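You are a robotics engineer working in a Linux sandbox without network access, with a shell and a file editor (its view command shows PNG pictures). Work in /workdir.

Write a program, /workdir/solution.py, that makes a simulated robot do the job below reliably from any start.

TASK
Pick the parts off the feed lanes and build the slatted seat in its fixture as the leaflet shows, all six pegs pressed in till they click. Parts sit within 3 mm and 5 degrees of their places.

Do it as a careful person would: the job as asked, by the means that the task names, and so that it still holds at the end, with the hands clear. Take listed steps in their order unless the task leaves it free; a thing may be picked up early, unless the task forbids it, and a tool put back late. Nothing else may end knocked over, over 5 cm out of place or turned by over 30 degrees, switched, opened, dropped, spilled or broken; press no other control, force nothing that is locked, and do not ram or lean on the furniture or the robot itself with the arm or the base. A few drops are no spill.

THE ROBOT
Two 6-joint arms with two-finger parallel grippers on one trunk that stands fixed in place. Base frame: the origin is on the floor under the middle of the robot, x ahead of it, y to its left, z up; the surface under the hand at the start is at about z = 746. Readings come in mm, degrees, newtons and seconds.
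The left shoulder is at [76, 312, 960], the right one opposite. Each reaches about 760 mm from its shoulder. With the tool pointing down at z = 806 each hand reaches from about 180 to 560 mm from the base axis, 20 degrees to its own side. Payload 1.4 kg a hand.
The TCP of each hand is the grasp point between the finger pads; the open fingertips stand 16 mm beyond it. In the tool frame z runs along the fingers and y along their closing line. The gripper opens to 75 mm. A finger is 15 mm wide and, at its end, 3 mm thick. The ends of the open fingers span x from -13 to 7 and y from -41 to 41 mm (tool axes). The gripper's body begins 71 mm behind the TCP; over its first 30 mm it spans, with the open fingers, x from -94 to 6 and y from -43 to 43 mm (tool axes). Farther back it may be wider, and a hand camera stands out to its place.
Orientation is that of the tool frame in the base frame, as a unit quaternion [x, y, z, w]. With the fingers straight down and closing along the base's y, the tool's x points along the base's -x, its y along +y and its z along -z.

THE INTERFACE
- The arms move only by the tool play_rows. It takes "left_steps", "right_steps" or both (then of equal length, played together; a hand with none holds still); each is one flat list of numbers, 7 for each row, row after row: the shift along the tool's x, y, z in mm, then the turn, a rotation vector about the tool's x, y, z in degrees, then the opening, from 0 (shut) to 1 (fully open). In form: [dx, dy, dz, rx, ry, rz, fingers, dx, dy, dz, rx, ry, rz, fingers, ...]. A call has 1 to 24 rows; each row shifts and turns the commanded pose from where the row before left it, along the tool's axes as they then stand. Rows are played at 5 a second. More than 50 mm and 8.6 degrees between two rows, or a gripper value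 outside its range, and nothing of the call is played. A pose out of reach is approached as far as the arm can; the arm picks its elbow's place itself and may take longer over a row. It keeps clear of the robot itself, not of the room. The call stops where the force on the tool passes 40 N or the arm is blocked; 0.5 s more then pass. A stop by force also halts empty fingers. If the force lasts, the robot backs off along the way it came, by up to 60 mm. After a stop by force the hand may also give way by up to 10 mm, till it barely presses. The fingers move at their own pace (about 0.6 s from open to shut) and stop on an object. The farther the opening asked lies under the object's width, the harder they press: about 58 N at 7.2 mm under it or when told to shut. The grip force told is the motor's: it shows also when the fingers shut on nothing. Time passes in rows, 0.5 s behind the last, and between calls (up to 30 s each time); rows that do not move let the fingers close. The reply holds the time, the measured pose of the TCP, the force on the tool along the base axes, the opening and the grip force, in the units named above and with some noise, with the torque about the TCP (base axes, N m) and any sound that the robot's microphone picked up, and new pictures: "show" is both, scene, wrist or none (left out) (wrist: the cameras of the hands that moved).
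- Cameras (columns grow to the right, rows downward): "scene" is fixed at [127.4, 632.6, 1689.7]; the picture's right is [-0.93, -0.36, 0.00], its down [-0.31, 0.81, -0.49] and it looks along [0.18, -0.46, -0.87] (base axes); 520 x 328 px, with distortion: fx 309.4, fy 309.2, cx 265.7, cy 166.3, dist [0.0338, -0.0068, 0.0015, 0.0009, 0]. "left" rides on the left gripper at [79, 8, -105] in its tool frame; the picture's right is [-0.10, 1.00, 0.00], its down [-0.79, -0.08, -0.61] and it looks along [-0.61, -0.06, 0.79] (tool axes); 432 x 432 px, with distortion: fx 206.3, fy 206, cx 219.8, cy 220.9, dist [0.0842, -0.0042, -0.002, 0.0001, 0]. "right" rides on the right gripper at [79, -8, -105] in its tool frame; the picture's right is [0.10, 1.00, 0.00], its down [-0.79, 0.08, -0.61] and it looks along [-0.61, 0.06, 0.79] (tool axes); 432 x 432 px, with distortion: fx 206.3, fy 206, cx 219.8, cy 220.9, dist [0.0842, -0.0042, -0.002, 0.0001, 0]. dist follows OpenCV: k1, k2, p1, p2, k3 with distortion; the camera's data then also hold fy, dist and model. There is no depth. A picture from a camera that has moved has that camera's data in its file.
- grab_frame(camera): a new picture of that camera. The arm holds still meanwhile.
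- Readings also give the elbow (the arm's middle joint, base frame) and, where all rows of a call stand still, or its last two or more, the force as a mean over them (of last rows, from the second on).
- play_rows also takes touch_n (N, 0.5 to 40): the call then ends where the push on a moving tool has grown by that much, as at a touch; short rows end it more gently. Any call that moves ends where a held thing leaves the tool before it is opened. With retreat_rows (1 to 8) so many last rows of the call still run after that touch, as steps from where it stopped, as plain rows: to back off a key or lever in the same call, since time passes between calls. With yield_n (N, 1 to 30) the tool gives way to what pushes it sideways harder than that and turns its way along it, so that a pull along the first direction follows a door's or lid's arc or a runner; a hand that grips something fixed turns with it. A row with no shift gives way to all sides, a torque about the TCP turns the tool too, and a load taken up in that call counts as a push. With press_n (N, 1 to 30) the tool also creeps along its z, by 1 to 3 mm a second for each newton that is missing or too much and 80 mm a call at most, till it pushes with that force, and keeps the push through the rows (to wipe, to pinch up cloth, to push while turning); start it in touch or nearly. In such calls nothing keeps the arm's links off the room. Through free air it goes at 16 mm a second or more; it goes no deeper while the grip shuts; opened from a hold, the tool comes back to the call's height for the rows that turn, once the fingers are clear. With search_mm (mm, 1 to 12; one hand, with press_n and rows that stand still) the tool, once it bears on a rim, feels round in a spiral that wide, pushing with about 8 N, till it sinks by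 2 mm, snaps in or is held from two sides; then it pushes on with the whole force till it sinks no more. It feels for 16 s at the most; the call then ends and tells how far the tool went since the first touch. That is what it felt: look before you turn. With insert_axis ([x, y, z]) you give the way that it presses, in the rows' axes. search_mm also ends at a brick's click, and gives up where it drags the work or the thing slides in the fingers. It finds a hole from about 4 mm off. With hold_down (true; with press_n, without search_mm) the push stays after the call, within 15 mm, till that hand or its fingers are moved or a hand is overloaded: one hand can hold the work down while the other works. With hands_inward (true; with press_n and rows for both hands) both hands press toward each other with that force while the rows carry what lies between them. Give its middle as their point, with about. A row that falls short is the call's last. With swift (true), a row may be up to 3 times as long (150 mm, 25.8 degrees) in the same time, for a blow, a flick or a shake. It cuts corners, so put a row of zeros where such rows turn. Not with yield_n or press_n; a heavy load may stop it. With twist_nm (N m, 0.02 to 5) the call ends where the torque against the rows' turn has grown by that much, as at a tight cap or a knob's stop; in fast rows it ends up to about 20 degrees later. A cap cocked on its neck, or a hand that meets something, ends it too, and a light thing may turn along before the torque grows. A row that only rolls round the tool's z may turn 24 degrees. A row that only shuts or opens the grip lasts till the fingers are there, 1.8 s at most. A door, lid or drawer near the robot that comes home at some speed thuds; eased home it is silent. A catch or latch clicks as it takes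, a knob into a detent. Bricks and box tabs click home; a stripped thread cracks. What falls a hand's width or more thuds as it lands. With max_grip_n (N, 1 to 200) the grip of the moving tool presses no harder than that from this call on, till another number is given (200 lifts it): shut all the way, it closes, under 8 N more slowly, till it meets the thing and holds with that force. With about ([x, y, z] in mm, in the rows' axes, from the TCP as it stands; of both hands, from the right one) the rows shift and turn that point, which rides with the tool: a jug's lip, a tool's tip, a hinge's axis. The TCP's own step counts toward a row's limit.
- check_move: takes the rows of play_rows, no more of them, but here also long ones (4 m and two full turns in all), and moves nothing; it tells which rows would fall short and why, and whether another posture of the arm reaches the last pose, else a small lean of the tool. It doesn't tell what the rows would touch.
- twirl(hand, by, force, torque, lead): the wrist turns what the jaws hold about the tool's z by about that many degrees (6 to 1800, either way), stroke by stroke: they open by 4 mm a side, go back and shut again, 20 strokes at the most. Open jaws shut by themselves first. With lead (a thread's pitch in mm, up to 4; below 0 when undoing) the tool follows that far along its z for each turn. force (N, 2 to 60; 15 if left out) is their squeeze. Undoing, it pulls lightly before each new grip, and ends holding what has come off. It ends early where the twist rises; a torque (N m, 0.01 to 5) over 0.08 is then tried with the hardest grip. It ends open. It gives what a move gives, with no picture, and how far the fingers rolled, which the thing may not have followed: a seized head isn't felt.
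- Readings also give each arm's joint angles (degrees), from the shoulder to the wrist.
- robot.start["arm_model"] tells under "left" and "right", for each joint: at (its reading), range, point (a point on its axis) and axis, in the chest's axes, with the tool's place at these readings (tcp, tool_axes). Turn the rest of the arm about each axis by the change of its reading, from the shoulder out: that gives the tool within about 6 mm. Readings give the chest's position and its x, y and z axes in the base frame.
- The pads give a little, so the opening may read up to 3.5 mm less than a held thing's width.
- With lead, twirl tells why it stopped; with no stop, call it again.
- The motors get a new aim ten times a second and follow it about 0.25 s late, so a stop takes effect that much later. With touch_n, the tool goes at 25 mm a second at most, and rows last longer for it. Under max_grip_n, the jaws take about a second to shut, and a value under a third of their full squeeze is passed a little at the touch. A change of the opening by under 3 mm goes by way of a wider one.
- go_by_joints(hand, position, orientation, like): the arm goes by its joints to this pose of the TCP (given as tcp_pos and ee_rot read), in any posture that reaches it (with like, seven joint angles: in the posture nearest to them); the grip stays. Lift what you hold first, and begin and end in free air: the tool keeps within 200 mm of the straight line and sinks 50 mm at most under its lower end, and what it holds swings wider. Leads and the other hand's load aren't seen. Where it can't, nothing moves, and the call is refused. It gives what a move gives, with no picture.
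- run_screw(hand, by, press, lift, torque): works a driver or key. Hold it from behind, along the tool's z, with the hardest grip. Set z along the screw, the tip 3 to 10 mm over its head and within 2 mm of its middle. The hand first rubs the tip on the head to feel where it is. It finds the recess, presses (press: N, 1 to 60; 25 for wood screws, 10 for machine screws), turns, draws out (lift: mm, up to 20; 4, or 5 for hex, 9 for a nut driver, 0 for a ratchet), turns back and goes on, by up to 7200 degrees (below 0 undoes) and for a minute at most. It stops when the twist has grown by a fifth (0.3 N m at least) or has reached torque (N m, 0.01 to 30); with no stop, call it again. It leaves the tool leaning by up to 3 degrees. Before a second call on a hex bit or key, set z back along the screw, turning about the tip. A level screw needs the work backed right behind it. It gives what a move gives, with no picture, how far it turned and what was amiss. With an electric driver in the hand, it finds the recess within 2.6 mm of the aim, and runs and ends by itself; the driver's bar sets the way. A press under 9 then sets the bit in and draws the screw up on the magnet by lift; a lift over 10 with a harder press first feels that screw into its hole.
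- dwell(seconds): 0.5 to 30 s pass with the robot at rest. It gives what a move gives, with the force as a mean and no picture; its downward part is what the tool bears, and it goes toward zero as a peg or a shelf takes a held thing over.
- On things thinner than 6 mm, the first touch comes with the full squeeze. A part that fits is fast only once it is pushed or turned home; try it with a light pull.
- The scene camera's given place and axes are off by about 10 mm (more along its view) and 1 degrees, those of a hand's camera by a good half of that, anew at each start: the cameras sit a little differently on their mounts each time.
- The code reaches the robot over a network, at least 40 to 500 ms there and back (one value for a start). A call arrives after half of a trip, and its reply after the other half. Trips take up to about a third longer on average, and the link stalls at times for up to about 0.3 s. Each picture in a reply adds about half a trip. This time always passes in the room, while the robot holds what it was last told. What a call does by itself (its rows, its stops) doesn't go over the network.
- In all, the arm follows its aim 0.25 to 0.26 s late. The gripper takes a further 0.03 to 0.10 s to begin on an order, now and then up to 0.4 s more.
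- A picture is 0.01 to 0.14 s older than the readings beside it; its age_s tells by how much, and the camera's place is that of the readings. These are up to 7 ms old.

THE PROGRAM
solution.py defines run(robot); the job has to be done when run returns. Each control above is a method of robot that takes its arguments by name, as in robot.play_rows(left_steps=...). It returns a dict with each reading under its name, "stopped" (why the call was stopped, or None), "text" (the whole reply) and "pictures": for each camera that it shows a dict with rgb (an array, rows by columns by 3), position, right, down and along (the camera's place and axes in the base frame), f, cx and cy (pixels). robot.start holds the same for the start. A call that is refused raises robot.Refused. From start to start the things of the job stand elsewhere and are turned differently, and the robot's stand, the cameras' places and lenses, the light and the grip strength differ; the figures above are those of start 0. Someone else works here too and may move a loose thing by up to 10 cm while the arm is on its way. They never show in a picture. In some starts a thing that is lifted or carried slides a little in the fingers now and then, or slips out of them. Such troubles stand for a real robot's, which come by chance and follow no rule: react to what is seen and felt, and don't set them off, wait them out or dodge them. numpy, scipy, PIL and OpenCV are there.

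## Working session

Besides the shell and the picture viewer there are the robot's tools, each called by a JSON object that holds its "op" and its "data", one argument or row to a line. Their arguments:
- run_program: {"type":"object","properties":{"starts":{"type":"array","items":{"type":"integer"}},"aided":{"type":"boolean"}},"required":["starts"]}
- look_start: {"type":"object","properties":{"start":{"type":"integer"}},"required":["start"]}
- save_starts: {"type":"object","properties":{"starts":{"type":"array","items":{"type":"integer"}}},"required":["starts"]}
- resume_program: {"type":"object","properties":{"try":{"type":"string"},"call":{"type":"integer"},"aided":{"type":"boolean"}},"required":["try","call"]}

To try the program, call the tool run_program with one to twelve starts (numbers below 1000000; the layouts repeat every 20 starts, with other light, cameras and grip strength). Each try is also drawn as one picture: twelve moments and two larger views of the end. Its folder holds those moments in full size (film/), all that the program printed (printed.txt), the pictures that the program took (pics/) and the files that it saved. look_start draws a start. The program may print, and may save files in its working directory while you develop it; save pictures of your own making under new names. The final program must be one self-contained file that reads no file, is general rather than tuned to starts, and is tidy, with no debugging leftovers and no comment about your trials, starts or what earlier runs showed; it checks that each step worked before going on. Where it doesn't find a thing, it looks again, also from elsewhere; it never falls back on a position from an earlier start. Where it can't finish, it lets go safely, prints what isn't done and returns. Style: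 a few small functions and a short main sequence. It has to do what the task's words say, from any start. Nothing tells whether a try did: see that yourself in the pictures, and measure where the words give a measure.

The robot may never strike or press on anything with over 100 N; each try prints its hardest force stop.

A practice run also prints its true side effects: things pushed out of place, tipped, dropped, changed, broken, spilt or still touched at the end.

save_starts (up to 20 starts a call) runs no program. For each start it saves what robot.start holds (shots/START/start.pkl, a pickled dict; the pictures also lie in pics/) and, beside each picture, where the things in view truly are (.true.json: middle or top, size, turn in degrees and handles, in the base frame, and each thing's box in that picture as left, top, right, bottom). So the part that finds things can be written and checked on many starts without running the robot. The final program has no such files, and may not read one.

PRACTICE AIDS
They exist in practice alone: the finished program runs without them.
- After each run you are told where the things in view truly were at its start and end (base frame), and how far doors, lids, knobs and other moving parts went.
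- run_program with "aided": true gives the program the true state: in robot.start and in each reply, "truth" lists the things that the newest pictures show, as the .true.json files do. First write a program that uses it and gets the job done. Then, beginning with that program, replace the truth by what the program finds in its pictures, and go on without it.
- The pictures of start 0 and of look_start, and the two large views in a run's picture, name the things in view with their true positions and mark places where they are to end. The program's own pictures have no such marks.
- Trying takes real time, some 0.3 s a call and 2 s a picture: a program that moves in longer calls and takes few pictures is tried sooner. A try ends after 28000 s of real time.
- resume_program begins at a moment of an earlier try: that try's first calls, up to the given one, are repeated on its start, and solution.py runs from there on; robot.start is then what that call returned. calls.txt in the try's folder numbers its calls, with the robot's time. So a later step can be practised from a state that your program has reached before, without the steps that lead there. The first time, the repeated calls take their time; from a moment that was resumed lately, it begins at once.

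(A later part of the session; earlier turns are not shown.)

```bash
cd /workdir; cat src/a_geom.py src/b_see.py
```

```text
"""Build the slatted seat: five slats, two side rails, two cross rails, six pegs.

Box models of the fixture and the parts are fitted to the edges in the wrist pictures. Each fit also
calibrates the arm that took the picture. Lengths are in mm, angles in degrees, poses are 4 x 4 matrices.
The world frame is that of the fixture: origin in the middle of its plate, x away from the robot, z up.
"""
import itertools

import cv2
import numpy as np
from scipy.optimize import linear_sum_assignment
from scipy.spatial.transform import Rotation

inv, norm = np.linalg.inv, np.linalg.norm


class Failed(Exception):
    """A step that cannot be finished."""


# ---------------------------------------------------------------- poses

def pose(x=0, y=0, z=0, rx=0, ry=0, rz=0):
    matrix = np.eye(4)
    matrix[:3, :3] = cv2.Rodrigues(np.radians([rx, ry, rz]))[0]
    matrix[:3, 3] = x, y, z
    return matrix


def twist(matrix):
    """The six numbers from which pose() makes this matrix."""
    return np.r_[matrix[:3, 3], Rotation.from_matrix(matrix[:3, :3]).as_rotvec(degrees=True)]


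def unit(vectors):
    return vectors / (norm(vectors, axis=-1, keepdims=True) + 1e-9)


def dot(a, b):
    return (a * b).sum(-1)


def apply(matrix, points):
    """Points moved by a pose, or by each pose of a stack."""
    shift = matrix[:3, 3] if matrix.ndim == 2 else matrix[:, None, :3, 3]
    return np.asarray(points, float) @ matrix[..., :3, :3].swapaxes(-1, -2) + shift


def adjoint(matrix):
    """Turns a small twist about the axes of this pose into one about the axes of its parent frame."""
    turn, out = matrix[:3, :3], np.zeros((6, 6))
    out[:3, :3] = out[3:, 3:] = turn
    out[:3, 3:] = np.radians(np.cross(matrix[:3, 3], turn.T).T)
    return out


def spread(*sigma):
    return np.diag(np.square(sigma, dtype=float))


def between(start, end, share):
    step = twist(inv(start) @ end)
    return start @ pose(*step * share)


def grid(*axes):
    return np.array(list(itertools.product(*axes)), float)


def poses(twists):
    out = np.tile(np.eye(4), (len(twists), 1, 1))
    out[:, :3, :3] = Rotation.from_rotvec(twists[:, 3:], degrees=True).as_matrix()
    out[:, :3, 3] = twists[:, :3]
    return out


def raised(at, height):
    return pose(z=height) @ at


def backed(tool, by):
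    return tool @ pose(z=-by)


DOWN = pose(ry=180)


# ---------------------------------------------------------------- shapes

def box(x0, x1, y0, y1, z0, z1):
    return np.sort([[x0, y0, z0], [x1, y1, z1]], axis=0).astype(float)


def inside(boxes, points):
    return ((points[:, None] > boxes[:, 0]) & (points[:, None] < boxes[:, 1])).all(2).any(1)


def hidden(boxes, eye, points):
    """Which points lie behind one of the boxes."""
    ray = points - eye
    ray[abs(ray) < 1e-6] = 1e-6
    a, b = (boxes[:, 0] - eye) / ray[:, None], (boxes[:, 1] - eye) / ray[:, None]
    enter, leave = np.minimum(a, b).max(2), np.maximum(a, b).min(2)
    return ((enter < leave) & (leave > 0) & (enter < 1 - 0.8 / norm(ray, axis=1)[:, None])).any(1)


def box_edges(boxes, fillet, pitch=5):
    """Samples on the outer edges of a body made of boxes: point, direction, the two faces' normals, fillet."""
    axes, out = np.eye(3), []
    for (low, high), a, i, j in itertools.product(boxes, range(3), (0, 1), (0, 1)):
        u, v = (a + 1) % 3, (a + 2) % 3
        one, two = axes[u] * (2 * i - 1), axes[v] * (2 * j - 1)
        count = max(1, round((high[a] - low[a]) / pitch))
        for k in range(count):
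            point = low + (high - low) * (axes[a] * (k + 0.5) / count + axes[u] * i + axes[v] * j)
            if not inside(boxes, point + 0.1 * np.array([one - two, two - one, one + two])).any():
                out.append((point, axes[a], one, two, fillet))
    return out


def rim_edges(x, z, radius, face=1, fillet=0, count=14):
    """Samples round a level circle: the mouth of a hole, or with a fillet the end of a cylinder."""
    out = []
    for angle in np.arange(count) * 2 * np.pi / count:
        radial, up = np.array([np.cos(angle), np.sin(angle), 0]), np.array([0, 0, face])
        out.append(([x, 0, z] + radius * radial, np.cross([0, 0, 1], radial), up, radial if fillet else up, fillet))
    return out


def outline_edge(point, along, radius=0):
    """A sample that is in sight from all sides: on a plain line, or on the flank of a cylinder round it."""
    return point, along, np.zeros(3), np.zeros(3), radius


class Shape:
    def __init__(self, boxes, edges, bright=False):
        self.boxes, self.bright = np.array(boxes).reshape(-1, 2, 3), bright
        self.points, self.along, self.one, self.two, self.fillet = (np.array(column, float) for column in zip(*edges))


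def bar(size, notch_at, notch_width, notch_depth, holes):
    """A part along x with two notches in its top, or with a negative depth in its underside."""
    length, width, height = np.array(size) / 2
    cuts = [-length, *np.sort([s * notch_at + t * notch_width / 2 for s in (-1, 1) for t in (-1, 1)]), length]
    thin = (-height, height - notch_depth) if notch_depth > 0 else (-height - notch_depth, height)
    boxes = np.array([box(a, b, -width, width, *(thin if k % 2 else (-height, height)))
                      for k, (a, b) in enumerate(zip(cuts, cuts[1:]))])
    rims = [rim_edges(x, thin[1] if abs(x) == notch_at else height, 5.35) for x in holes]
    shape = Shape(boxes, box_edges(boxes, 0.7) + sum(rims, []))
    shape.size, shape.holes = np.array(size, float), holes
    shape.corners = grid((-length, length), (-width, width), (-height, height))
    return shape


def fixture_shape():
    boxes = []
    for s in (-1, 1):
        boxes += [box(x - 7.7, x + 7.7, s * 112, s * 134, 0, 8.4) for x in (-87, -29, 29, 87)]
        boxes += [box(s * 137.4, s * 151.1, y - 20, y + 20, 0, 23.7) for y in (-90, 90)]
        boxes += [box(-136.5, 136.5, s * 140.3, s * 153, 0, 8.6)]
    return Shape(boxes, box_edges(np.array(boxes), 1.8, 4), bright=True)


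def stand_shape():
    """The peg rack behind the fixture and the end walls of the feed lanes."""
    boxes = np.array([box(204, 237.2, -135.5, 135.5, -11, 27.6),
                      box(146.5, 171.2, -440, -168, -11, 70.3), box(146.5, 171.2, 168, 530, -11, 70.3)])
    return Shape(boxes, [edge for edge in box_edges(boxes, 1, 8) if edge[0][0] > 200 or edge[0][2] > 69])


def leaflet_shape():
    """The leaflet's front page, with x up the page and z out of it, and the room behind it."""
    page = box_edges(box(0, 297, -210, 210, -0.3, 0)[None], 0, 8)
    return Shape([box(0, 297, -210, 210, -150, -0.3)], page, bright=True)


def peg_shape():
    """A peg along z, with the middle of its head at the origin."""
    boxes, edges = [], rim_edges(0, -40, 4.8, -1, 0.7, 12) + rim_edges(0, -5, 9, -1, 0.7, 28) + rim_edges(0, 5, 9, 1, 0.7, 28)
    for low, high, r in ((-40, -5, 4.8), (-5, 5, 9)):
        boxes += [box(-r * np.cos(a), r * np.cos(a), -r * np.sin(a), r * np.sin(a), low, high) for a in (0.3, 0.79, 1.27)]
        edges += [outline_edge([0, 0, z], [0, 0, way], r) for z in np.arange(low + 1.5, high - 1, 1.5) for way in (-1, 1)]
    return Shape(boxes, edges)


FINGER_OUTSIDE = np.array([[7, 21.3, -45.1], [7, 14.7, -29.3], [7, 7.1, -11], [7, 4.3, 4.8], [7, 2.9, 12.6]])
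FINGER_BACK = np.array([[-6.3, 0, 14.9], [-17.2, 0, 2.5], [-25.2, 0, -9.7], [-36.2, 0, -26.4]])
FINGER_TIP = np.array([[6.5, 0.2, 16.2], [6.5, 1.6, 16.2]])
FINGER_ROOT = np.array([[7, 23, -62], [7, 0, -62], [-62, 0, -62]])


def finger_line(line, opening, side):
    return (line + [0, opening / 2, 0]) * [1, side, 1]


def finger_shape(opening):
    """The outline of both fingers as the hand's camera sees it, in the tool frame."""
    edges = []
    for side, line in itertools.product((-1, 1), (FINGER_OUTSIDE, FINGER_BACK, FINGER_TIP)):
        line = finger_line(line, opening, side)
        edges += [outline_edge(a + t * (b - a), unit(b - a))
                  for a, b in zip(line, line[1:]) for t in (0.1, 0.3, 0.5, 0.7, 0.9)]
    return Shape([], edges)


FIXTURE, STAND, LEAFLET, PEG = fixture_shape(), stand_shape(), leaflet_shape(), peg_shape()
SHAPES = {"pale slat": bar((280, 42, 18), 90, 28, 5, (-90, 90)),
          "brown slat": bar((280, 42, 18), 90, 28, 5, ()),
          "side rail": bar((274, 27, 28), 116, 33, 10, (-116, 0, 116)),
          "cross rail": bar((262, 32, 19), 90, 28, -9, (-90, 90))}
TABLE = -10.0


# ---------------------------------------------------------------- seeing

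class Thing:
    """A shape with a pose and its covariance. The pose of a held thing is kept in the camera's frame."""

    def __init__(self, kind, shape, at, cov, held=False, support=0.0, samples=0):
        self.kind, self.shape, self.pose, self.cov, self.held = kind, shape, at, cov, held
        self.support, self.samples, self.clicked = support, samples, False


class View:
    """A picture, with the pose of its camera in the world and that pose's covariance.

    Colours are balanced on the grey gripper, which fills the middle of the picture's lower edge.
    """

    def __init__(self, picture, camera, cov):
        self.rgb, self.pose, self.cov = picture["rgb"].astype(np.float32), camera, cov
        self.lens = np.array([[picture["f"], 0, picture["cx"]], [0, picture["fy"], picture["cy"]], [0, 0, 1]])
        self.dist = np.array(picture["dist"], float)
        self.smooth = cv2.GaussianBlur(self.rgb, (0, 0), 0.6)
        self.clear = np.zeros(self.rgb.shape[:2], np.float32)
        self.clear[4:-4, 4:-4] = 1
        red, green, _ = np.moveaxis(self.smooth / unit(self.rgb[-30:, 150:-150].mean((0, 1))) / 3 ** 0.5, 2, 0)
        self.redness = cv2.GaussianBlur((red - green) / (red + green + 20), (0, 0), 1.5).astype(np.float32)

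    def project(self, points):
        """Pixels of points given in the camera's frame."""
        depth = np.maximum(points[..., 2], 1)
        x, y = points[..., 0] / depth, points[..., 1] / depth
        r2, (k1, k2, p1, p2) = np.minimum(x * x + y * y, 4), self.dist[:4]
        scale = 1 + k1 * r2 + k2 * r2 * r2
        x, y = x * scale + 2 * p1 * x * y + p2 * (r2 + 2 * x * x), y * scale + p1 * (r2 + 2 * y * y) + 2 * p2 * x * y
        return np.stack([x, y], -1) * np.diag(self.lens)[:2] + self.lens[:2, 2]

    def pixels(self, points):
        return self.project(apply(inv(self.pose), points))

    def rays(self, pixels):
        flat = cv2.undistortPoints(np.array(pixels, float).reshape(-1, 1, 2), self.lens, self.dist)[:, 0]
        return np.c_[flat, np.ones(len(flat))] @ self.pose[:3, :3].T

    def on_level(self, pixels, height):
        rays, eye = self.rays(pixels), self.pose[:3, 3]
        return eye + rays * (height - eye[2]) / rays[:, 2:]

    def mask_hand(self, mount, opening):
        outline = lambda points: np.round(self.project(apply(inv(mount), points))).astype(np.int32)
        for side in (-1, 1):
            edge = np.vstack([FINGER_ROOT[:1], FINGER_OUTSIDE, FINGER_TIP[::-1], FINGER_BACK, FINGER_ROOT[2:]])
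            cv2.fillPoly(self.clear, [outline(finger_line(edge, opening, side))], 0)
        root = outline([[7, y, -52] for y in (-70, 0, 70)])
        cv2.fillPoly(self.clear, [np.vstack([root, [[root[2, 0], 999], [root[0, 0], 999]]]).astype(np.int32)], 0)
        self.clear = cv2.erode(self.clear, np.ones((5, 5)))

    def seen_from(self, thing):
        return thing.pose if thing.held else inv(self.pose) @ thing.pose


def sample(image, pixels):
    pixels = pixels.astype(np.float32)
    flat = pixels.reshape(pixels.shape[0], -1, 2)
    out = cv2.remap(image, flat[..., 0], flat[..., 1], cv2.INTER_LINEAR)
    return out.reshape(pixels.shape[:-1] + image.shape[2:])


def project_edges(view, shape, places, pick=slice(None)):
    """For each place of the shape before the camera: its edge samples, their pixels, outward normals and weights."""
    turn, shift = places[:, :3, :3], places[:, None, :3, 3]
    along, one, two, corner = shape.along[pick], shape.one[pick], shape.two[pick], (shape.one + shape.two)[pick]
    sight = unit(-shift @ turn - shape.points[pick])
    least, most = np.sort([dot(sight, one), dot(sight, two)], axis=0)
    contour = (least < 0) & (most > 0.08) | ~corner.any(1)
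    crease = (least > 0.15) & (corner[:, 2] > 0 if shape.bright else True)
    aside = unit(np.cross(along, sight))
    aside *= np.where(dot(aside, corner) < 0, -1, 1)[..., None]
    points = shape.points[pick] + shape.fillet[pick, None] * (np.where(crease[..., None], unit(corner), aside) - corner)
    at = lambda p: apply(places, p)
    pixels = view.project(at(points))
    step, outward = (view.project(at(points + way)) - pixels for way in (0.5 * along, corner * [0.3, 0.3, 0]))
    normal = unit(step)[..., ::-1] * [1, -1]
    normal *= np.where(dot(outward, normal) < 0, -1, 1)[..., None]
    in_sight = (norm(step, axis=-1) > 0.1) & (at(points)[..., 2] > 15) & (sample(view.clear, pixels) > 0.9)
    return points, pixels, normal, (contour + 0.6 * crease) * in_sight


def rate(view, shape, places, blur, most=160):
    """How well the picture's edges agree with the shape at each of these places before the camera."""
    image = cv2.GaussianBlur(np.sqrt(view.rgb + 10), (0, 0), blur)
    gx, gy = (cv2.Sobel(image, -1, *order) * blur for order in ((1, 0), (0, 1)))
    pick = np.random.default_rng(0).permutation(len(shape.points))[:most * 3]
    scores = []
    for chunk in np.array_split(places, len(places) // 400 + 1):
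        _, pixels, normal, weight = project_edges(view, shape, chunk, pick)
        x, y, nx, ny = sample(gx, pixels), sample(gy, pixels), normal[..., :1], normal[..., 1:]
        across, along = x * nx + y * ny, norm(x * ny - y * nx, axis=-1)
        across = np.maximum(-across.sum(-1), 0) / 3 ** 0.5 if shape.bright else norm(across, axis=-1)
        scores.append(((np.sqrt(across) - np.sqrt(along)) * weight).sum(1) / (weight.sum(1) + 0.08 * len(pick)))
    return np.concatenate(scores)


def find_edges(view, shape, pixels, normal, reach):
    """The offset along each normal to the likeliest edge in the picture, and that edge's strength."""
    steps = np.arange(-int(2.5 * reach + 1.5) - 0.5, int(2.5 * reach + 1.5) + 0.6, 0.5)
    line = pixels[:, None] + normal[:, None] * steps[:, None]
    profile = sum(sample(view.smooth, line + k * normal[:, None, ::-1] * [1, -1]) for k in (-1, 0, 1)) / 3
    slope, steps = profile[:, 2:] - profile[:, :-2], steps[2:-2]
    slope = np.maximum(-slope.mean(2), 0) if shape.bright else norm(slope, axis=2) / 3 ** 0.5
    before, here, after = slope[:, :-2], slope[:, 1:-1], slope[:, 2:]
    peak = (here >= before) & (here > after) & (here > (12 if shape.bright else 3.5))
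    best = (np.arange(len(here)), (peak * np.sqrt(here) * np.exp(-0.5 * (steps / reach) ** 2)).argmax(1))
    fine = 0.25 * (before - after)[best] / np.minimum((before - 2 * here + after)[best], -1e-6)
    return steps[best[1]] + fine, (here * peak)[best]


def match(view, thing, things, reach):
    """Pair the thing's visible edge samples with edges in the picture."""
    place = view.seen_from(thing)
    points, pixels, normal, weight = (a[0] for a in project_edges(view, thing.shape, place[None]))
    index, lifted = np.flatnonzero(weight), points + thing.shape.fillet[:, None] * (thing.shape.one + thing.shape.two)
    for other in things:
        if len(index) and len(other.shape.boxes):
            back = inv(view.seen_from(other))
            index = index[~hidden(other.shape.boxes, back[:3, 3], apply(back @ place, lifted[index]))]
    thing.samples, thing.support = len(index), 0.0
    if len(index) < 6:
        return None
    offset, strength = find_edges(view, thing.shape, pixels[index], normal[index], reach)
    thing.support = np.average((strength > 0) & (abs(offset) < 0.9), weights=weight[index] ** 3)
    found = pixels[index] + normal[index] * offset[:, None]
    return points[index], found, normal[index], weight[index] * np.minimum(strength / 20, 1)


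def linearise(view, place, points, found, normal):
    """The pixel errors of matched samples, and their derivatives by a twist of the thing."""
    error = lambda p: dot(view.project(apply(place, p)) - found, normal)
    now = error(points)
    by_shift = np.array([error(points + 0.01 * axis) - now for axis in np.eye(3)]).T / 0.01
    return now, np.c_[by_shift, np.radians(np.cross(points, by_shift))]


def fit(view, things, reaches=(3, 2, 1.5, 1, 1), scenery=()):
    """Move the camera and the things, each within its covariance, until their edges lie on the picture's."""
    items = [view, *things]
    first, prior = [inv(item.pose) for item in items], [inv(item.cov) for item in items]
    for reach in reaches:
        matches = [match(view, thing, [*things, *scenery], reach) for thing in things]
        for _ in range(2):
            info, pull = np.zeros((len(items) * 6,) * 2), np.zeros(len(items) * 6)
            for k, item in enumerate(items):
                own = np.arange(6) + 6 * k
                info[np.ix_(own, own)] += prior[k]
                pull[own] += prior[k] @ twist(first[k] @ item.pose)
                if k and matches[k - 1]:
                    place = view.seen_from(item)
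                    error, slope = linearise(view, place, *matches[k - 1][:3])
                    slope = np.c_[-slope @ adjoint(inv(place)) * (not item.held), slope]
                    weight, both = matches[k - 1][3] / (1 + (2 * error / reach) ** 2), np.r_[0:6, own]
                    info[np.ix_(both, both)] += slope.T @ (slope * weight[:, None])
                    pull[both] += slope.T @ (weight * error)
            for item, step in zip(items, -np.linalg.solve(info, pull).reshape(-1, 6)):
                item.pose = item.pose @ pose(*step)
    cov = inv(info)
    for k, item in enumerate(items):
        item.cov = cov[6 * k:6 * k + 6, 6 * k:6 * k + 6]
```

```bash
cd /workdir; cat src/c_arm.py
```

```text
# ---------------------------------------------------------------- the arms

JOINT_RANGE = np.array([[-148, 173], [-88, 118], [22, 175], [-88, 88], [2, 178], [-118, 118]], float)
LINK_MASSES = ((1, (0, 0, 130), 1.3), (2, (-50, 0, 120), 0.9), (3, (0, 0, 40), 0.4), (4, (0, 0, 20), 0.35),
               (5, (8, 0, 70), 0.7))


def joint_axes(side):
    return np.array([(0, 0, -side), (0, 1, 0), (0, 1, 0), (0, 1, 0), (-side, 0, 0), (0, 0, -side)], float)


def link_frames(side, joints):
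    """The frame behind each joint and last that of the tool, in the robot's base frame."""
    links = ((60, 300 * side, 960), (20, 0, 0), (0, 0, 264), (-60, 0, 245), (0, 0, 73.7), (0, 0, 0))
    frames = [np.eye(4)]
    for link, axis, angle in zip(links, joint_axes(side), joints - [0, 0, 0, 0, 90, 0]):
        frames.append(frames[-1] @ pose(*link, *axis * angle))
    return frames[1:] + [frames[-1] @ pose(44, 0, 166.5)]


def solve_joints(side, tools):
    """The joint angles for tool poses in the base frame; beyond reach, the elbow's leaves its range."""
    x, z = tools[..., :3, 0], tools[..., :3, 2]
    wrist = tools[..., :3, 3] - 166.5 * z - 44 * x - [60, 300 * side, 960]
    yaw, out = np.arctan2(wrist[..., 1], wrist[..., 0]), unit(wrist * [1, 1, 0])
    across = np.cross([0, 0, 1], out)
    pitch = np.arctan2(dot(z, out), z[..., 2]) % (2 * np.pi)
    r, h = dot(wrist, out) - 20 - 73.7 * np.sin(pitch), wrist[..., 2] - 73.7 * np.cos(pitch)
    bend = np.arccos(np.clip((r * r + h * h - 264 ** 2 - 252.2 ** 2) / (2 * 264 * 252.2), -1, 1))
    shoulder = np.arctan2(r, h) - np.arctan2(252.2 * np.sin(bend), 264 + 252.2 * np.cos(bend))
    elbow, unrolled = bend + np.arctan2(60, 245), unit(np.cross(across, z))
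    roll = np.arctan2(dot(x, np.cross(z, unrolled)), dot(x, unrolled))
    lean = np.pi / 2 + side * np.arcsin(np.clip(dot(z, across), -1, 1))
    return np.degrees(np.stack([-side * yaw, shoulder, elbow, pitch - shoulder - elbow, lean, -side * roll], -1))


def gravity_torques(side, joints):
    frames = np.array(link_frames(side, joints)[:6])
    axes, moments = np.einsum("jab,jb->ja", frames[:, :3, :3], joint_axes(side)), np.zeros((6, 3))
    for link, centre, mass in LINK_MASSES:
        moments[:link + 1] += (apply(frames[link], centre) - frames[:link + 1, :3, 3]) * mass * 9.81e-3
    return moments[:, 0] * axes[:, 1] - moments[:, 1] * axes[:, 0]


class Calibration:
    """A Kalman filter for where an arm's camera truly is at given joint readings.

    Its state: the base's shift and turn, the joints' offsets, their flex under the arm's weight, the
    camera's shift on its mount, and a rest that only holds near the last posture.
    """
    REST = np.array([1.0, 1.0, 1.0, 0.25, 0.25, 0.25])

    def __init__(self, side, mount):
        self.side, self.mount, self.base, self.joints = side, mount, np.eye(4), np.zeros(6)
        self.state = np.r_[np.zeros(10), 0, 0.03, 0, 0.85, 1.8, 0, np.zeros(12)]
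        self.cov = spread(15, 15, 4, 3, 1, 1, 2, 2, 2, 4, 0.01, 0.12, 0.2, 0.4, 0.6, 0.01,
                          1.5, 1.5, 1.5, 0.5, 0.5, 0.5, *self.REST)

    def camera(self, joints, state=None, torques=None):
        s = self.state if state is None else state
        torques = gravity_torques(self.side, joints) if torques is None else torques
        tool = link_frames(self.side, joints + s[4:10] + s[10:16] * torques)[-1]
        return pose(*s[:3], rz=s[3]) @ self.base @ tool @ self.mount @ pose(*s[16:22] + s[22:])

    def joints_for(self, tools):
        """Roughly the joint readings at which the tool truly has these poses."""
        s = self.state
        tools = inv(pose(*s[:3], rz=s[3]) @ self.base) @ tools @ self.mount @ inv(self.mount @ pose(*s[16:22]))
        return solve_joints(self.side, tools) - s[4:10] - s[10:16] * [0, 11, 5, 0, 0, 0]

    def predict(self, joints):
        """The camera's pose and covariance."""
        keep = 0.9 * np.exp(-norm(joints - self.joints) / 30)
        fade = np.r_[np.ones(22), [keep] * 6]
        self.state, self.joints = self.state * fade, joints
        self.cov = self.cov * np.outer(fade, fade) + spread(*np.zeros(22), *self.REST) * (1 - keep ** 2)
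        torques = gravity_torques(self.side, joints)
        self.guess = self.camera(joints, None, torques)
        self.slope = np.array([twist(inv(self.guess) @ self.camera(joints, self.state + 0.01 * axis, torques))
                               for axis in np.eye(28)]).T / 0.01
        return self.guess, self.slope @ self.cov @ self.slope.T

    def update(self, view):
        before = self.slope @ self.cov @ self.slope.T
        gain = self.cov @ self.slope.T @ inv(before)
        self.state = self.state + gain @ twist(inv(self.guess) @ view.pose)
        self.cov = self.cov - gain @ (before - view.cov) @ gain.T


def told_camera(picture):
    axes = np.array([picture["right"], picture["down"], picture["along"]]).T
    return pose(*picture["position"], *Rotation.from_matrix(axes).as_rotvec(degrees=True))


class Arm:
    """One arm. Its moves take true tool poses in the world frame."""

    def __init__(self, robot, name):
        self.robot, self.name, self.side = robot, name, 1 if name == "left" else -1
        self.load, self.source, self.fingers, self.heard = None, None, 1.0, ""
        self.read(robot.start)
        self.aim, self.lag = self.reading, np.eye(4)
        self.told_mount = inv(self.reading) @ told_camera(robot.start["pictures"][name])
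        self.calibration = Calibration(self.side, self.told_mount)

    def read(self, reply):
        turn = Rotation.from_quat(reply[self.name + "_ee_rot"]).as_rotvec(degrees=True)
        self.reading = pose(*reply[self.name + "_tcp_pos"], *turn)
        self.opening, self.reply = reply[self.name + "_grip_width"], reply
        self.force = np.array(reply[self.name + "_ft_force"])

    @property
    def joints(self):
        return solve_joints(self.side, self.reading)

    @property
    def mount(self):
        return self.calibration.mount

    def tool(self, joints=None):
        return self.calibration.camera(self.joints if joints is None else joints) @ inv(self.mount)

    def reading_for(self, goal):
        """The pose that the arm reads when its tool truly is at the goal."""
        reading = inv(self.calibration.base) @ goal
        for _ in range(3):
            joints = solve_joints(self.side, reading)
            reading = link_frames(self.side, joints)[-1] @ inv(self.tool(joints)) @ goal
        return reading

    def slack(self, goals):
        """How many degrees are left to the nearest end of a joint's range at each of these goals."""
        joints = self.calibration.joints_for(goals)
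        return np.minimum(joints - JOINT_RANGE[:, 0], JOINT_RANGE[:, 1] - joints).min(-1)

    def within_reach(self, goal):
        """The goal, with the tool leaning outward as far as the arm needs it to."""
        out = goal[:3, 3] - apply(self.calibration.base, [60, 300 * self.side, 0])
        axis, leans = np.cross(out, [0, 0, 1]) / norm(out[:2]), []
        for angle in range(0, 46, 3):
            leans.append(pose(*goal[:3, 3], *axis * angle) @ pose(*-goal[:3, 3]) @ goal)
            if self.slack(leans[-1]) > 4:
                break
        return max(leans, key=self.slack)

    def play(self, path, wait=0, free=True, **options):
        """Play a path of readings. In free air the arm's present lag behind its aim is made up for."""
        if free:
            self.lag = inv(self.reading) @ self.aim
        rows = []
        for point in path:
            point = point @ self.lag
            step = twist(inv(self.aim) @ point)
            count = int(max(norm(step[:3]) / 45, norm(step[3:]) / 8)) + 1
            points = [between(self.aim, point, k / count) for k in range(count + 1)]
            rows += [[*twist(inv(a) @ b), self.fingers] for a, b in zip(points, points[1:])]
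            self.aim = point
        rows += [[0, 0, 0, 0, 0, 0, self.fingers]] * wait
        for k in range(0, len(rows), 24):
            steps = {self.name + "_steps": [float(v) for row in rows[k:k + 24] for v in row]}
            self.read(self.robot.play_rows(**steps, **options))
            self.heard += self.reply["text"]
            stopped = self.reply["stopped"] or "out of reach" in self.reply["text"]
            if stopped:
                self.aim, self.lag = self.reading, np.eye(4)
            if self.load and self.opening < 4:
                raise Failed(f"the {self.load.kind} slipped out of the fingers")
            if stopped:
                return False
        return True

    def move(self, *goals, speed=30, **options):
        """Go through the goals in straight lines, at that many mm a row."""
        path, last = [], self.reading
        for goal in map(self.reading_for, goals):
            count = int(norm(goal[:3, 3] - last[:3, 3]) / speed) + 1
            path += [between(last, goal, (k + 1) / count) for k in range(count)]
            last = goal
        return self.play(path, **options)

    def press(self, *goals, speed=3, **options):
        """Aim through goals that lie beyond what the tool touches: the soft joints turn that into a push."""
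        path, last = [], self.aim @ inv(self.lag)
        for goal in map(self.reading_for, goals):
            step = twist(inv(last) @ goal)
            count = int(max(norm(step[:3]), 1.5 * norm(step[3:])) / speed) + 1
            path += [between(last, goal, (k + 1) / count) for k in range(count)]
            last = goal
        return self.play(path, free=False, **options)

    def relax(self):
        self.press(self.tool(), speed=6)

    def swing(self, goal):
        """Go to the goal by the joints, starting and stopping softly."""
        change = solve_joints(self.side, self.reading_for(goal)) - self.joints
        count = int(max(abs(change[:3]).max() / 4, abs(change).max() / 6)) + 2
        shares = (1 - np.cos(np.linspace(0, np.pi, count + 1)[1:])) / 2
        return self.play([link_frames(self.side, self.joints + change * share)[-1] for share in shares])

    def settle(self, goal, within, most=15):
        """Move to the goal, and on in small steps against the joints' friction until the readings agree."""
        for k, share in enumerate((1, 0.7, *[0.45] * 8)):
            miss = twist(inv(self.tool()) @ goal)
            if norm(miss * [1, 1, 1, 1.5, 1.5, 1.5]) < within + 0.25 * k or not self.move(between(self.tool(), goal, share)):
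                break
        print("    settled", k, twist(inv(self.tool()) @ goal)) #D
        if norm((goal - self.tool())[:3, 3]) > most:
            raise Failed(f"the {self.name} hand did not get to its place")

    def grip(self, opening, **options):
        wait = 2 + int(abs(opening / 75 - self.fingers) * 4)
        self.fingers = min(opening / 75, 1.0)
        self.play([], wait=wait, free=False, **options)

    def picture(self):
        """A picture taken once the arm is at rest."""
        for _ in range(4):
            picture, before = self.robot.grab_frame(camera=self.name)["pictures"][self.name], self.reading
            self.reading = told_camera(picture) @ inv(self.told_mount)
            if norm((self.reading - before)[:3, 3]) < 2:
                break
            print("  moved", twist(inv(before) @ self.reading)) #D
        return picture

    def view(self, picture=None, joints=None):
        view = View(picture or self.picture(), *self.calibration.predict(self.joints if joints is None else joints))
        view.mask_hand(self.mount, self.opening)
        return view
```

```bash
cd /workdir; cat src/d_survey.py
```

```text
# ---------------------------------------------------------------- the cell

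SLOTS = {"pale slat": [pose(x, 0, 9, rz=90) for x in (-116, 0, 116)],
         "brown slat": [pose(x, 0, 9, rz=90) for x in (-58, 58)],
         "side rail": [pose(0, y, 27) for y in (-90, 90)],
         "cross rail": [pose(x, 0, 31.5, rz=90) for x in (-116, 116)],
         "peg": [pose(x, y, 46) for x in (116, 0, -116) for y in (-90, 90)]}
GROUND = np.array([box(-900, 900, -900, 900, -99, TABLE), box(-151, 151, -160, 160, -99, 0),
                   box(-171, -146, -440, -168, -99, 70), box(-171, -146, 168, 530, -99, 70)])
RIGID = spread(*[1e-3] * 6)
CARRY = 140
PEG_RED = 0.085
PEG_SPREAD = spread(3, 3, 1.5, 2.5, 2.5, 0.01)
PEG_BODY = np.array([point for point in grid(*[np.linspace(-8, 8, 7)] * 2, np.arange(-39, 5, 2.7))
                     if norm(point[:2]) < (9 if point[2] > -5 else 4.8)])
NUDGES = poses(grid(*[range(-4, 5, 2)] * 2, *[[0]] * 4))


class Cell:
    """The arms and all that is known to lie on the table."""

    def __init__(self, robot):
        self.robot, self.arms = robot, [Arm(robot, "right"), Arm(robot, "left")]
        self.fixed = [Thing("fixture", FIXTURE, np.eye(4), RIGID), Thing("stand", STAND, np.eye(4), RIGID)]
        self.loose, self.placed, self.setbacks = [], [], 0

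    def things(self, but=None):
        return [thing for thing in self.fixed + self.placed + self.loose if thing is not but]

    def all(self, kind):
        return [thing for thing in self.loose if thing.kind == kind]

    def free_slots(self, kind):
        return [slot for slot in SLOTS[kind] if apart(slot, [thing for thing in self.placed if thing.kind == kind])]

    def missing(self, kind):
        return len(self.all(kind)) < len(self.free_slots(kind))

    def unclicked(self):
        return [thing for thing in self.placed if thing.kind == "peg" and not thing.clicked]

    def doubt(self, *shape):
        """Random costs that grow with each step that gained nothing, so that a plan that failed is not made again."""
        return np.random.default_rng(self.setbacks).random(shape) * self.setbacks

    def look(self, arm, reaches=(3, 2, 1.5, 1, 1), view=None):
        """Take a picture, and correct the arm's calibration and the things' poses by it."""
        view = view or arm.view()
        things = self.things() + [arm.load] * bool(arm.load)
        fit(view, [thing for thing in things if thing.kind != "leaflet"], reaches)
        arm.calibration.update(view)
        return view


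def apart(at, things, gap=40):
    return all(norm((at - thing.pose)[:3, 3]) > gap for thing in things)


def gaps(boxes, points):
    """The distance from each point to the nearest box, negative inside."""
    beyond = np.maximum(boxes[:, 0] - points[:, None], points[:, None] - boxes[:, 1])
    return (norm(np.maximum(beyond, 0), axis=2) + np.minimum(beyond.max(2), 0)).min(1)


def room(points, things, enough=12):
    """The free space round each point, counted up to what is enough."""
    flat = points.reshape(-1, 3)
    free = np.full(len(flat), float(enough))
    for boxes, at in [*((part[None], np.eye(4)) for part in GROUND), *((t.shape.boxes, t.pose) for t in things)]:
        local = apply(inv(at), flat)
        near = ((local > boxes.min((0, 1)) - enough) & (local < boxes.max((0, 1)) + enough)).all(1)
        free[near] = np.minimum(free[near], gaps(boxes, local[near]))
    return free.reshape(points.shape[:-1])


def hand_points(arm, opening):
    """Points on the outside of the fingers, the gripper's body and its camera, in the tool frame."""
    points = []
    for z in (16, 12, 7, 1, -6, -14, -23, -32, -38, -44, -54):
        thick = np.interp(-z, (-16, -13, -5, 11, 29, 45, 62), (2.5, 3, 4.3, 7.1, 14.7, 21.3, 23))
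        back = np.interp(-z, (-16, -2.5, 10, 26, 38, 44), (-6, -17, -25, -36, -62, -94))
        for x, y in ((7, 0), (7, thick), (back / 2, 0), (back / 2, 0.8 * thick), (back, 0), (back, 0.5 * thick)):
            points += [(x, side * (opening / 2 + y), z) for side in (-1, 1)]
    return np.vstack([points, grid((-94, -60, -27, 6), (-44, -22, 0, 22, 44), (-62, -95, -130)),
                      grid((61, 77, 94), 8 * arm.side + np.array([-15, 0, 15]), (-106, -123, -140))])


def travel(arm, goal):
    """Go up to the carrying height, over, and stop above the goal."""
    here = arm.tool()
    if here[2, 3] < CARRY - 15:
        arm.move(arm.within_reach(raised(here, CARRY - here[2, 3])))
    arm.swing(arm.within_reach(raised(goal, max(CARRY - goal[2, 3], 0))))


def park(arm):
    goal = arm.calibration.base @ pose(270, 400 * arm.side, 970) @ DOWN
    if norm((goal - arm.tool())[:3, 3]) > 40:
        travel(arm, goal)


def make_way(cell, arm):
    for other in cell.arms:
        if other is not arm:
            park(other)


# ---------------------------------------------------------------- finding the work

def calibrate_mount(arm, pictures):
    """Find the camera's place on the hand from the fingers' outline, which is the same in all pictures."""
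    view = View({**pictures[0], "rgb": np.mean([p["rgb"] for p in pictures], axis=0)}, np.eye(4), RIGID)
    shape, steps = finger_shape(arm.opening), np.arange(-12, 12.1, 1.5)
    places = poses(grid(steps, steps, 2 * steps, [0], [0], [0])) @ inv(arm.mount)
    fingers = Thing("fingers", shape, places[rate(view, shape, places, 1.5).argmax()], spread(4, 4, 4, 0.5, 0.5, 0.5), True)
    fit(view, [fingers], (3, 2, 2, 1.5, 1, 1, 1))
    print("mount", twist(inv(fingers.pose)), fingers.support) #D
    arm.calibration.mount = inv(fingers.pose)


def merit(thing):
    return thing.support * thing.samples / (thing.samples + 20)


def best_fit(view, kind, shape, places, cov, blur=1.2, reaches=(3, 2, 1.5, 1, 1), tries=3, scenery=()):
    """Fit a thing from the best rated of these places in the world, and return the best fit."""
    places, results = inv(view.pose) @ places, []
    for index in np.argsort(-rate(view, shape, places, blur))[:tries]:
        results.append(Thing(kind, shape, places[index], cov, True))
        fit(view, results[-1:], reaches, scenery)
    best = max(results, key=merit)
    return Thing(kind, shape, view.pose @ best.pose, cov, False, best.support, best.samples)


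def refind(view, thing, changes, cov, scenery=()):
    """Search round the thing's last pose, and move it there if it fits the view clearly better elsewhere."""
    here = view.pose @ view.seen_from(thing)
    stays, moved = (best_fit(view, thing.kind, thing.shape, places, cov, scenery=scenery)
                    for places in (here[None], changes @ here))
    if merit(moved) > merit(stays) + 0.04:
        print("! refound", thing.kind, twist(inv(here) @ moved.pose), merit(stays), merit(moved)) #D
        thing.pose, thing.cov = inv(view.pose) @ moved.pose if thing.held else moved.pose, cov


def plate_contrast(view, places):
    """How much brighter the fixture's blocks are than its plate, if it lay at each of these places."""
    grey = view.smooth.min(2)
    at = lambda points: view.project(apply(inv(view.pose) @ places, points))
    blocks = np.vstack([FIXTURE.boxes.mean(1), grid((-100, -50, 50, 100), (-146, 146), [8])])
    white = sample(cv2.blur(cv2.dilate(grey, np.ones((5, 5))), (5, 5)), at(blocks))
    dark = sample(grey * view.clear, at(grid(range(-120, 121, 40), range(-90, 91, 45), [0])))
    return white.mean(1) - np.where(dark > 0, dark, 130).mean(1)


def spot_fixture(view):
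    places = poses(grid(range(250, 560, 10), range(-120, 220, 10), (730, 750, 770), [0], [0], range(-16, 17, 4)))
    score, steps = plate_contrast(view, places), np.arange(-8, 9, 4)
    for _ in range(4):
        best = places[score.argmax()]
        score[norm((places - best)[:, :2, 3], axis=1) < 21] = -np.inf
        near = best @ poses(grid(steps, steps, 2 * steps, steps / 2, steps / 2, steps / 2))
        near = near[np.argsort(-plate_contrast(view, near))[:3000]]
        found = best_fit(view, "fixture", FIXTURE, near, spread(20, 20, 20, 4, 4, 4), 2, (5, 4, 3, 2, 1.5, 1, 1), 4)
        if found.support > 0.66 and found.samples > 150:
            return found.pose
    return None


def find_fixture(arm):
    """Look over the table for the fixture, and put the world frame on it. Returns the view, placed in that frame."""
    for x, y, z in ((290, 70, 990), (370, 70, 970), (220, 0, 990), (290, 220, 990)):
        arm.swing(pose(x, y * arm.side, z) @ DOWN)
        view = arm.view()
        seen = spot_fixture(view)
        if seen is not None:
            arm.calibration.base = inv(pose(*seen[:2, 3], 750))
            view.pose, view.cov = inv(seen) @ view.pose, spread(1, 1, 1, 0.2, 0.2, 0.2)
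            return view
    raise Failed("the fixture was not found")


def calibrate(cell, arm):
    """Find the fixture, and calibrate the arm and its camera on views of it."""
    first, joints, shots = find_fixture(arm), arm.joints, []
    for goal in (pose(-30, 60 * arm.side, 170), pose(-10, 20 * arm.side, 140, rz=-75 * arm.side),
                 pose(-45, 200 * arm.side, 190, rx=15), pose(-45, 120 * arm.side, 150, rx=-15)):
        arm.swing(arm.within_reach(goal @ DOWN))
        shots.append((arm.picture(), arm.joints))
    calibrate_mount(arm, [picture for picture, _ in shots])
    arm.calibration.predict(joints)
    arm.calibration.update(first)
    for shot in shots:
        cell.look(arm, (4, 3, 2, 1.5, 1, 1), arm.view(*shot))


def lane_pose(kind, x, y):
    """Where a part lies in the V-shaped rests of a lane."""
    return pose(x, y, 20 + SHAPES[kind].size[1:].sum() / 8 ** 0.5, rx=45)


def redness_of(view, part):
    pixels = view.pixels(apply(part.pose, [[x, 0, part.shape.size[2] / 2] for x in range(-70, 71, 10)]))[None]
    return np.median(np.append(sample(view.redness, pixels)[sample(view.clear, pixels) > 0], 0))


def spot_parts(view, side):
    """Fits of all kinds of parts to what this view shows of the lane at that side, each with its score."""
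    places, found = grid(range(-12, 13, 6), side * np.arange(170, 540, 2.0)), []
    for kind in ("pale slat", "side rail", "cross rail"):
        trials = np.array([lane_pose(kind, *place) for place in places])
        score = rate(view, SHAPES[kind], inv(view.pose) @ trials, 1.2)
        for _ in range(7):
            best = score.argmax()
            score[abs(places[:, 1] - places[best, 1]) < 20] = -np.inf
            part = best_fit(view, kind, SHAPES[kind], trials[[best]], spread(4, 3, 3, 1.5, 0.7, 0.7))
            red, (aside, _, depth) = redness_of(view, part), view.seen_from(part)[:3, 3]
            if red > 0.11 and kind == "pale slat":
                part.kind, part.shape = "brown slat", SHAPES["brown slat"]
            if merit(part) > 0.55 and red > 0.01 and (red > 0.11) == (part.kind == "brown slat"):
                found.append((merit(part) - 0.3 * abs(aside) / depth, part))
    return found


def spot_leaflet(view):
    places = poses(grid(range(240, 420, 8), range(-200, 200, 12), [TABLE], [0], [0], range(-18, 19, 6))) @ pose(ry=-63)
    return best_fit(view, "leaflet", LEAFLET, places, spread(2, 10, 10, 4, 1, 2), 3, (6, 4, 3, 2, 1.5, 1))


def covered(view, points, things):
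    """Whether one of the points is hidden behind one of the things."""
    points = np.vstack([view.pose[:3, 3], points])
    return any(hidden(thing.shape.boxes, *np.split(apply(inv(thing.pose), points), [1])).any() for thing in things)


def in_sight(view, points, things):
    """Whether the view shows all these points, and from near by."""
    near = norm(points[0] - view.pose[:3, 3]) < 400
    return near and sample(view.clear, view.pixels([points])).min() > 0.9 and not covered(view, points, things)


def head_missing(view, peg, things):
    """Whether the view shows that there is no peg's head where this one's should be."""
    head = peg.pose[:3, 3] + grid((-3, 3), (-3, 3), [0])
    return sample(view.redness, view.pixels([head])).max() < 0.05 and in_sight(view, head, things)


def landing(view, pixel, gap, things):
    """The first point on the pixel's ray that comes that near to anything."""
    ray = view.pose[:3, 3] + unit(view.rays([pixel])) * np.arange(60, 600, 1.5)[:, None]
    return ray[np.argmax(room(ray, things) < gap)]


def red_cover(view, places):
    """How well a peg at each of these places would fill a red patch of the view."""
    pixels = view.project(apply(inv(view.pose) @ places, PEG_BODY))
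    red = np.clip(sample(view.redness, pixels) / 0.06 - 1, -1, 1) * sample(view.clear, pixels)
    return red.mean(1) * np.sqrt(norm(pixels - pixels.mean(1, keepdims=True), axis=2).mean(1))


def lying_peg(head, views, things):
    """Search for the pose of a peg that lies with its head about there and best fills the red patches of the views."""
    views, rng = [view for view in views if in_sight(view, head[None], things)], np.random.default_rng(0)
    places = np.array([pose(*head, rz=turn) @ pose(ry=tilt) for turn in range(0, 360, 6) for tilt in (60, 72, 84)])
    for size in (4, 4, 3, 2, 1, 0):
        free = room(apply(places, [[0, 0, 0], [0, 0, -37]]), things, 16)
        score = sum(red_cover(view, places) for view in views) - abs(free - [9, 4]) @ [0.15, 0.15]
        steps = size * rng.normal(size=(400, 6)) * [1, 1, 1, 2, 2, 0]
        places = np.tile(places[np.argsort(-score)[:20]], (20, 1, 1)) @ poses(steps)
    return places[:3]


def spot_pegs(view, views, things):
    """Fits of a standing or lying peg to each dark red patch of the view that the things do not account for."""
    red, pegs = np.uint8((view.redness * view.clear > PEG_RED) & (view.smooth[..., 1] < 140)), []
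    thickness = cv2.GaussianBlur(cv2.distanceTransform(red, cv2.DIST_L2, 5), (0, 0), 1.5)
    for pixel in np.argwhere((thickness > 1) & (thickness == cv2.dilate(thickness, np.ones((15, 15)))))[:, ::-1]:
        hit, standing, fits = landing(view, pixel, 0, things)[None], view.on_level([pixel], TABLE + 40)[0], []
        behind = {thing.kind for thing in things if gaps(thing.shape.boxes, apply(inv(thing.pose), hit)) < 4}
        if behind & {"brown slat", "peg"} or norm(standing - view.pose[:3, 3]) > 400:
            continue
        if not covered(view, standing, things) and room(standing - [0, 0, 30], things) > 2:
            fits.append(best_fit(view, "peg", PEG, pose(*standing) @ NUDGES, PEG_SPREAD, scenery=things))
        if "leaflet" not in behind and not any(merit(peg) > 0.6 for peg in fits):
            places = lying_peg(landing(view, pixel, 9, things), views, things)
            fits.append(best_fit(view, "peg", PEG, places, PEG_SPREAD / 3, scenery=things))
        pegs += sorted(((merit(peg) * (0.85 + 0.15 * peg.pose[2, 2]), peg) for peg in fits), key=lambda fit: fit[0])[-1:]
    return pegs


def add_pegs(cell, views, least):
    """Add the missing pegs, as far as these views show them with at least that score and agree on them."""
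    things = cell.things()
    for score, peg in sorted((fit for view in views for fit in spot_pegs(view, views, things)), key=lambda fit: -fit[0]):
        new = apart(peg.pose, [other for other in cell.things() if other.kind == "peg"], 14)
        if score > least and new and cell.missing("peg") and not any(head_missing(view, peg, cell.things()) for view in views):
            cell.loose.append(peg)
            print("peg", round(score, 2), twist(peg.pose)) #D


def survey(cell, arm, shift):
    """Look over the arm's feed lane and add the parts in it, then look over its half of the table. Returns the views."""
    make_way(cell, arm)
    views = []
    for y in (215, 335) if arm.side > 0 else (-270, -370):
        travel(arm, pose(-45 + shift, y + shift, 190, rx=15) @ DOWN)
        views.append(cell.look(arm, (4, 3, 2, 1.5, 1, 1)))
    for score, part in sorted((fit for view in views for fit in spot_parts(view, arm.side)), key=lambda fit: -fit[0]):
        if apart(part.pose, cell.loose):
            cell.loose.append(part)
            print("part", part.kind, round(score, 2), twist(part.pose), round(redness_of(views[0], part), 2), round(redness_of(views[1], part), 2)) #D
    for x, y, turn, lean in ((170, 270, 0, 20), (215, 270, 100, 0), (170, 90, 0, 20)):
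        travel(arm, pose(x + shift, (y - 2 * shift) * arm.side, 150, rz=turn * arm.side) @ DOWN @ pose(ry=-lean))
        views.append(cell.look(arm, (5, 4, 3, 2, 1.5, 1, 1)))
    return views


def take_stock(cell):
    """Find all that is still to be built in, looking again from elsewhere while something is missing."""
    cell.loose = []
    for shift, least in ((0, 0.52), (25, 0.48), (-25, 0.42)):
        views = [view for arm in cell.arms for view in survey(cell, arm, shift)]
        leaflet = max(map(spot_leaflet, views[4::5]), key=merit)
        if merit(leaflet) > 0.5 and not cell.all("leaflet"):
            cell.loose.append(leaflet)
        print("leaflet", twist(leaflet.pose @ pose(ry=63)), merit(leaflet)) #D
        add_pegs(cell, views, least)
        if not any(map(cell.missing, SLOTS)):
            return
        print("! stock", [len(cell.all(kind)) - len(cell.free_slots(kind)) for kind in SLOTS]) #D
```

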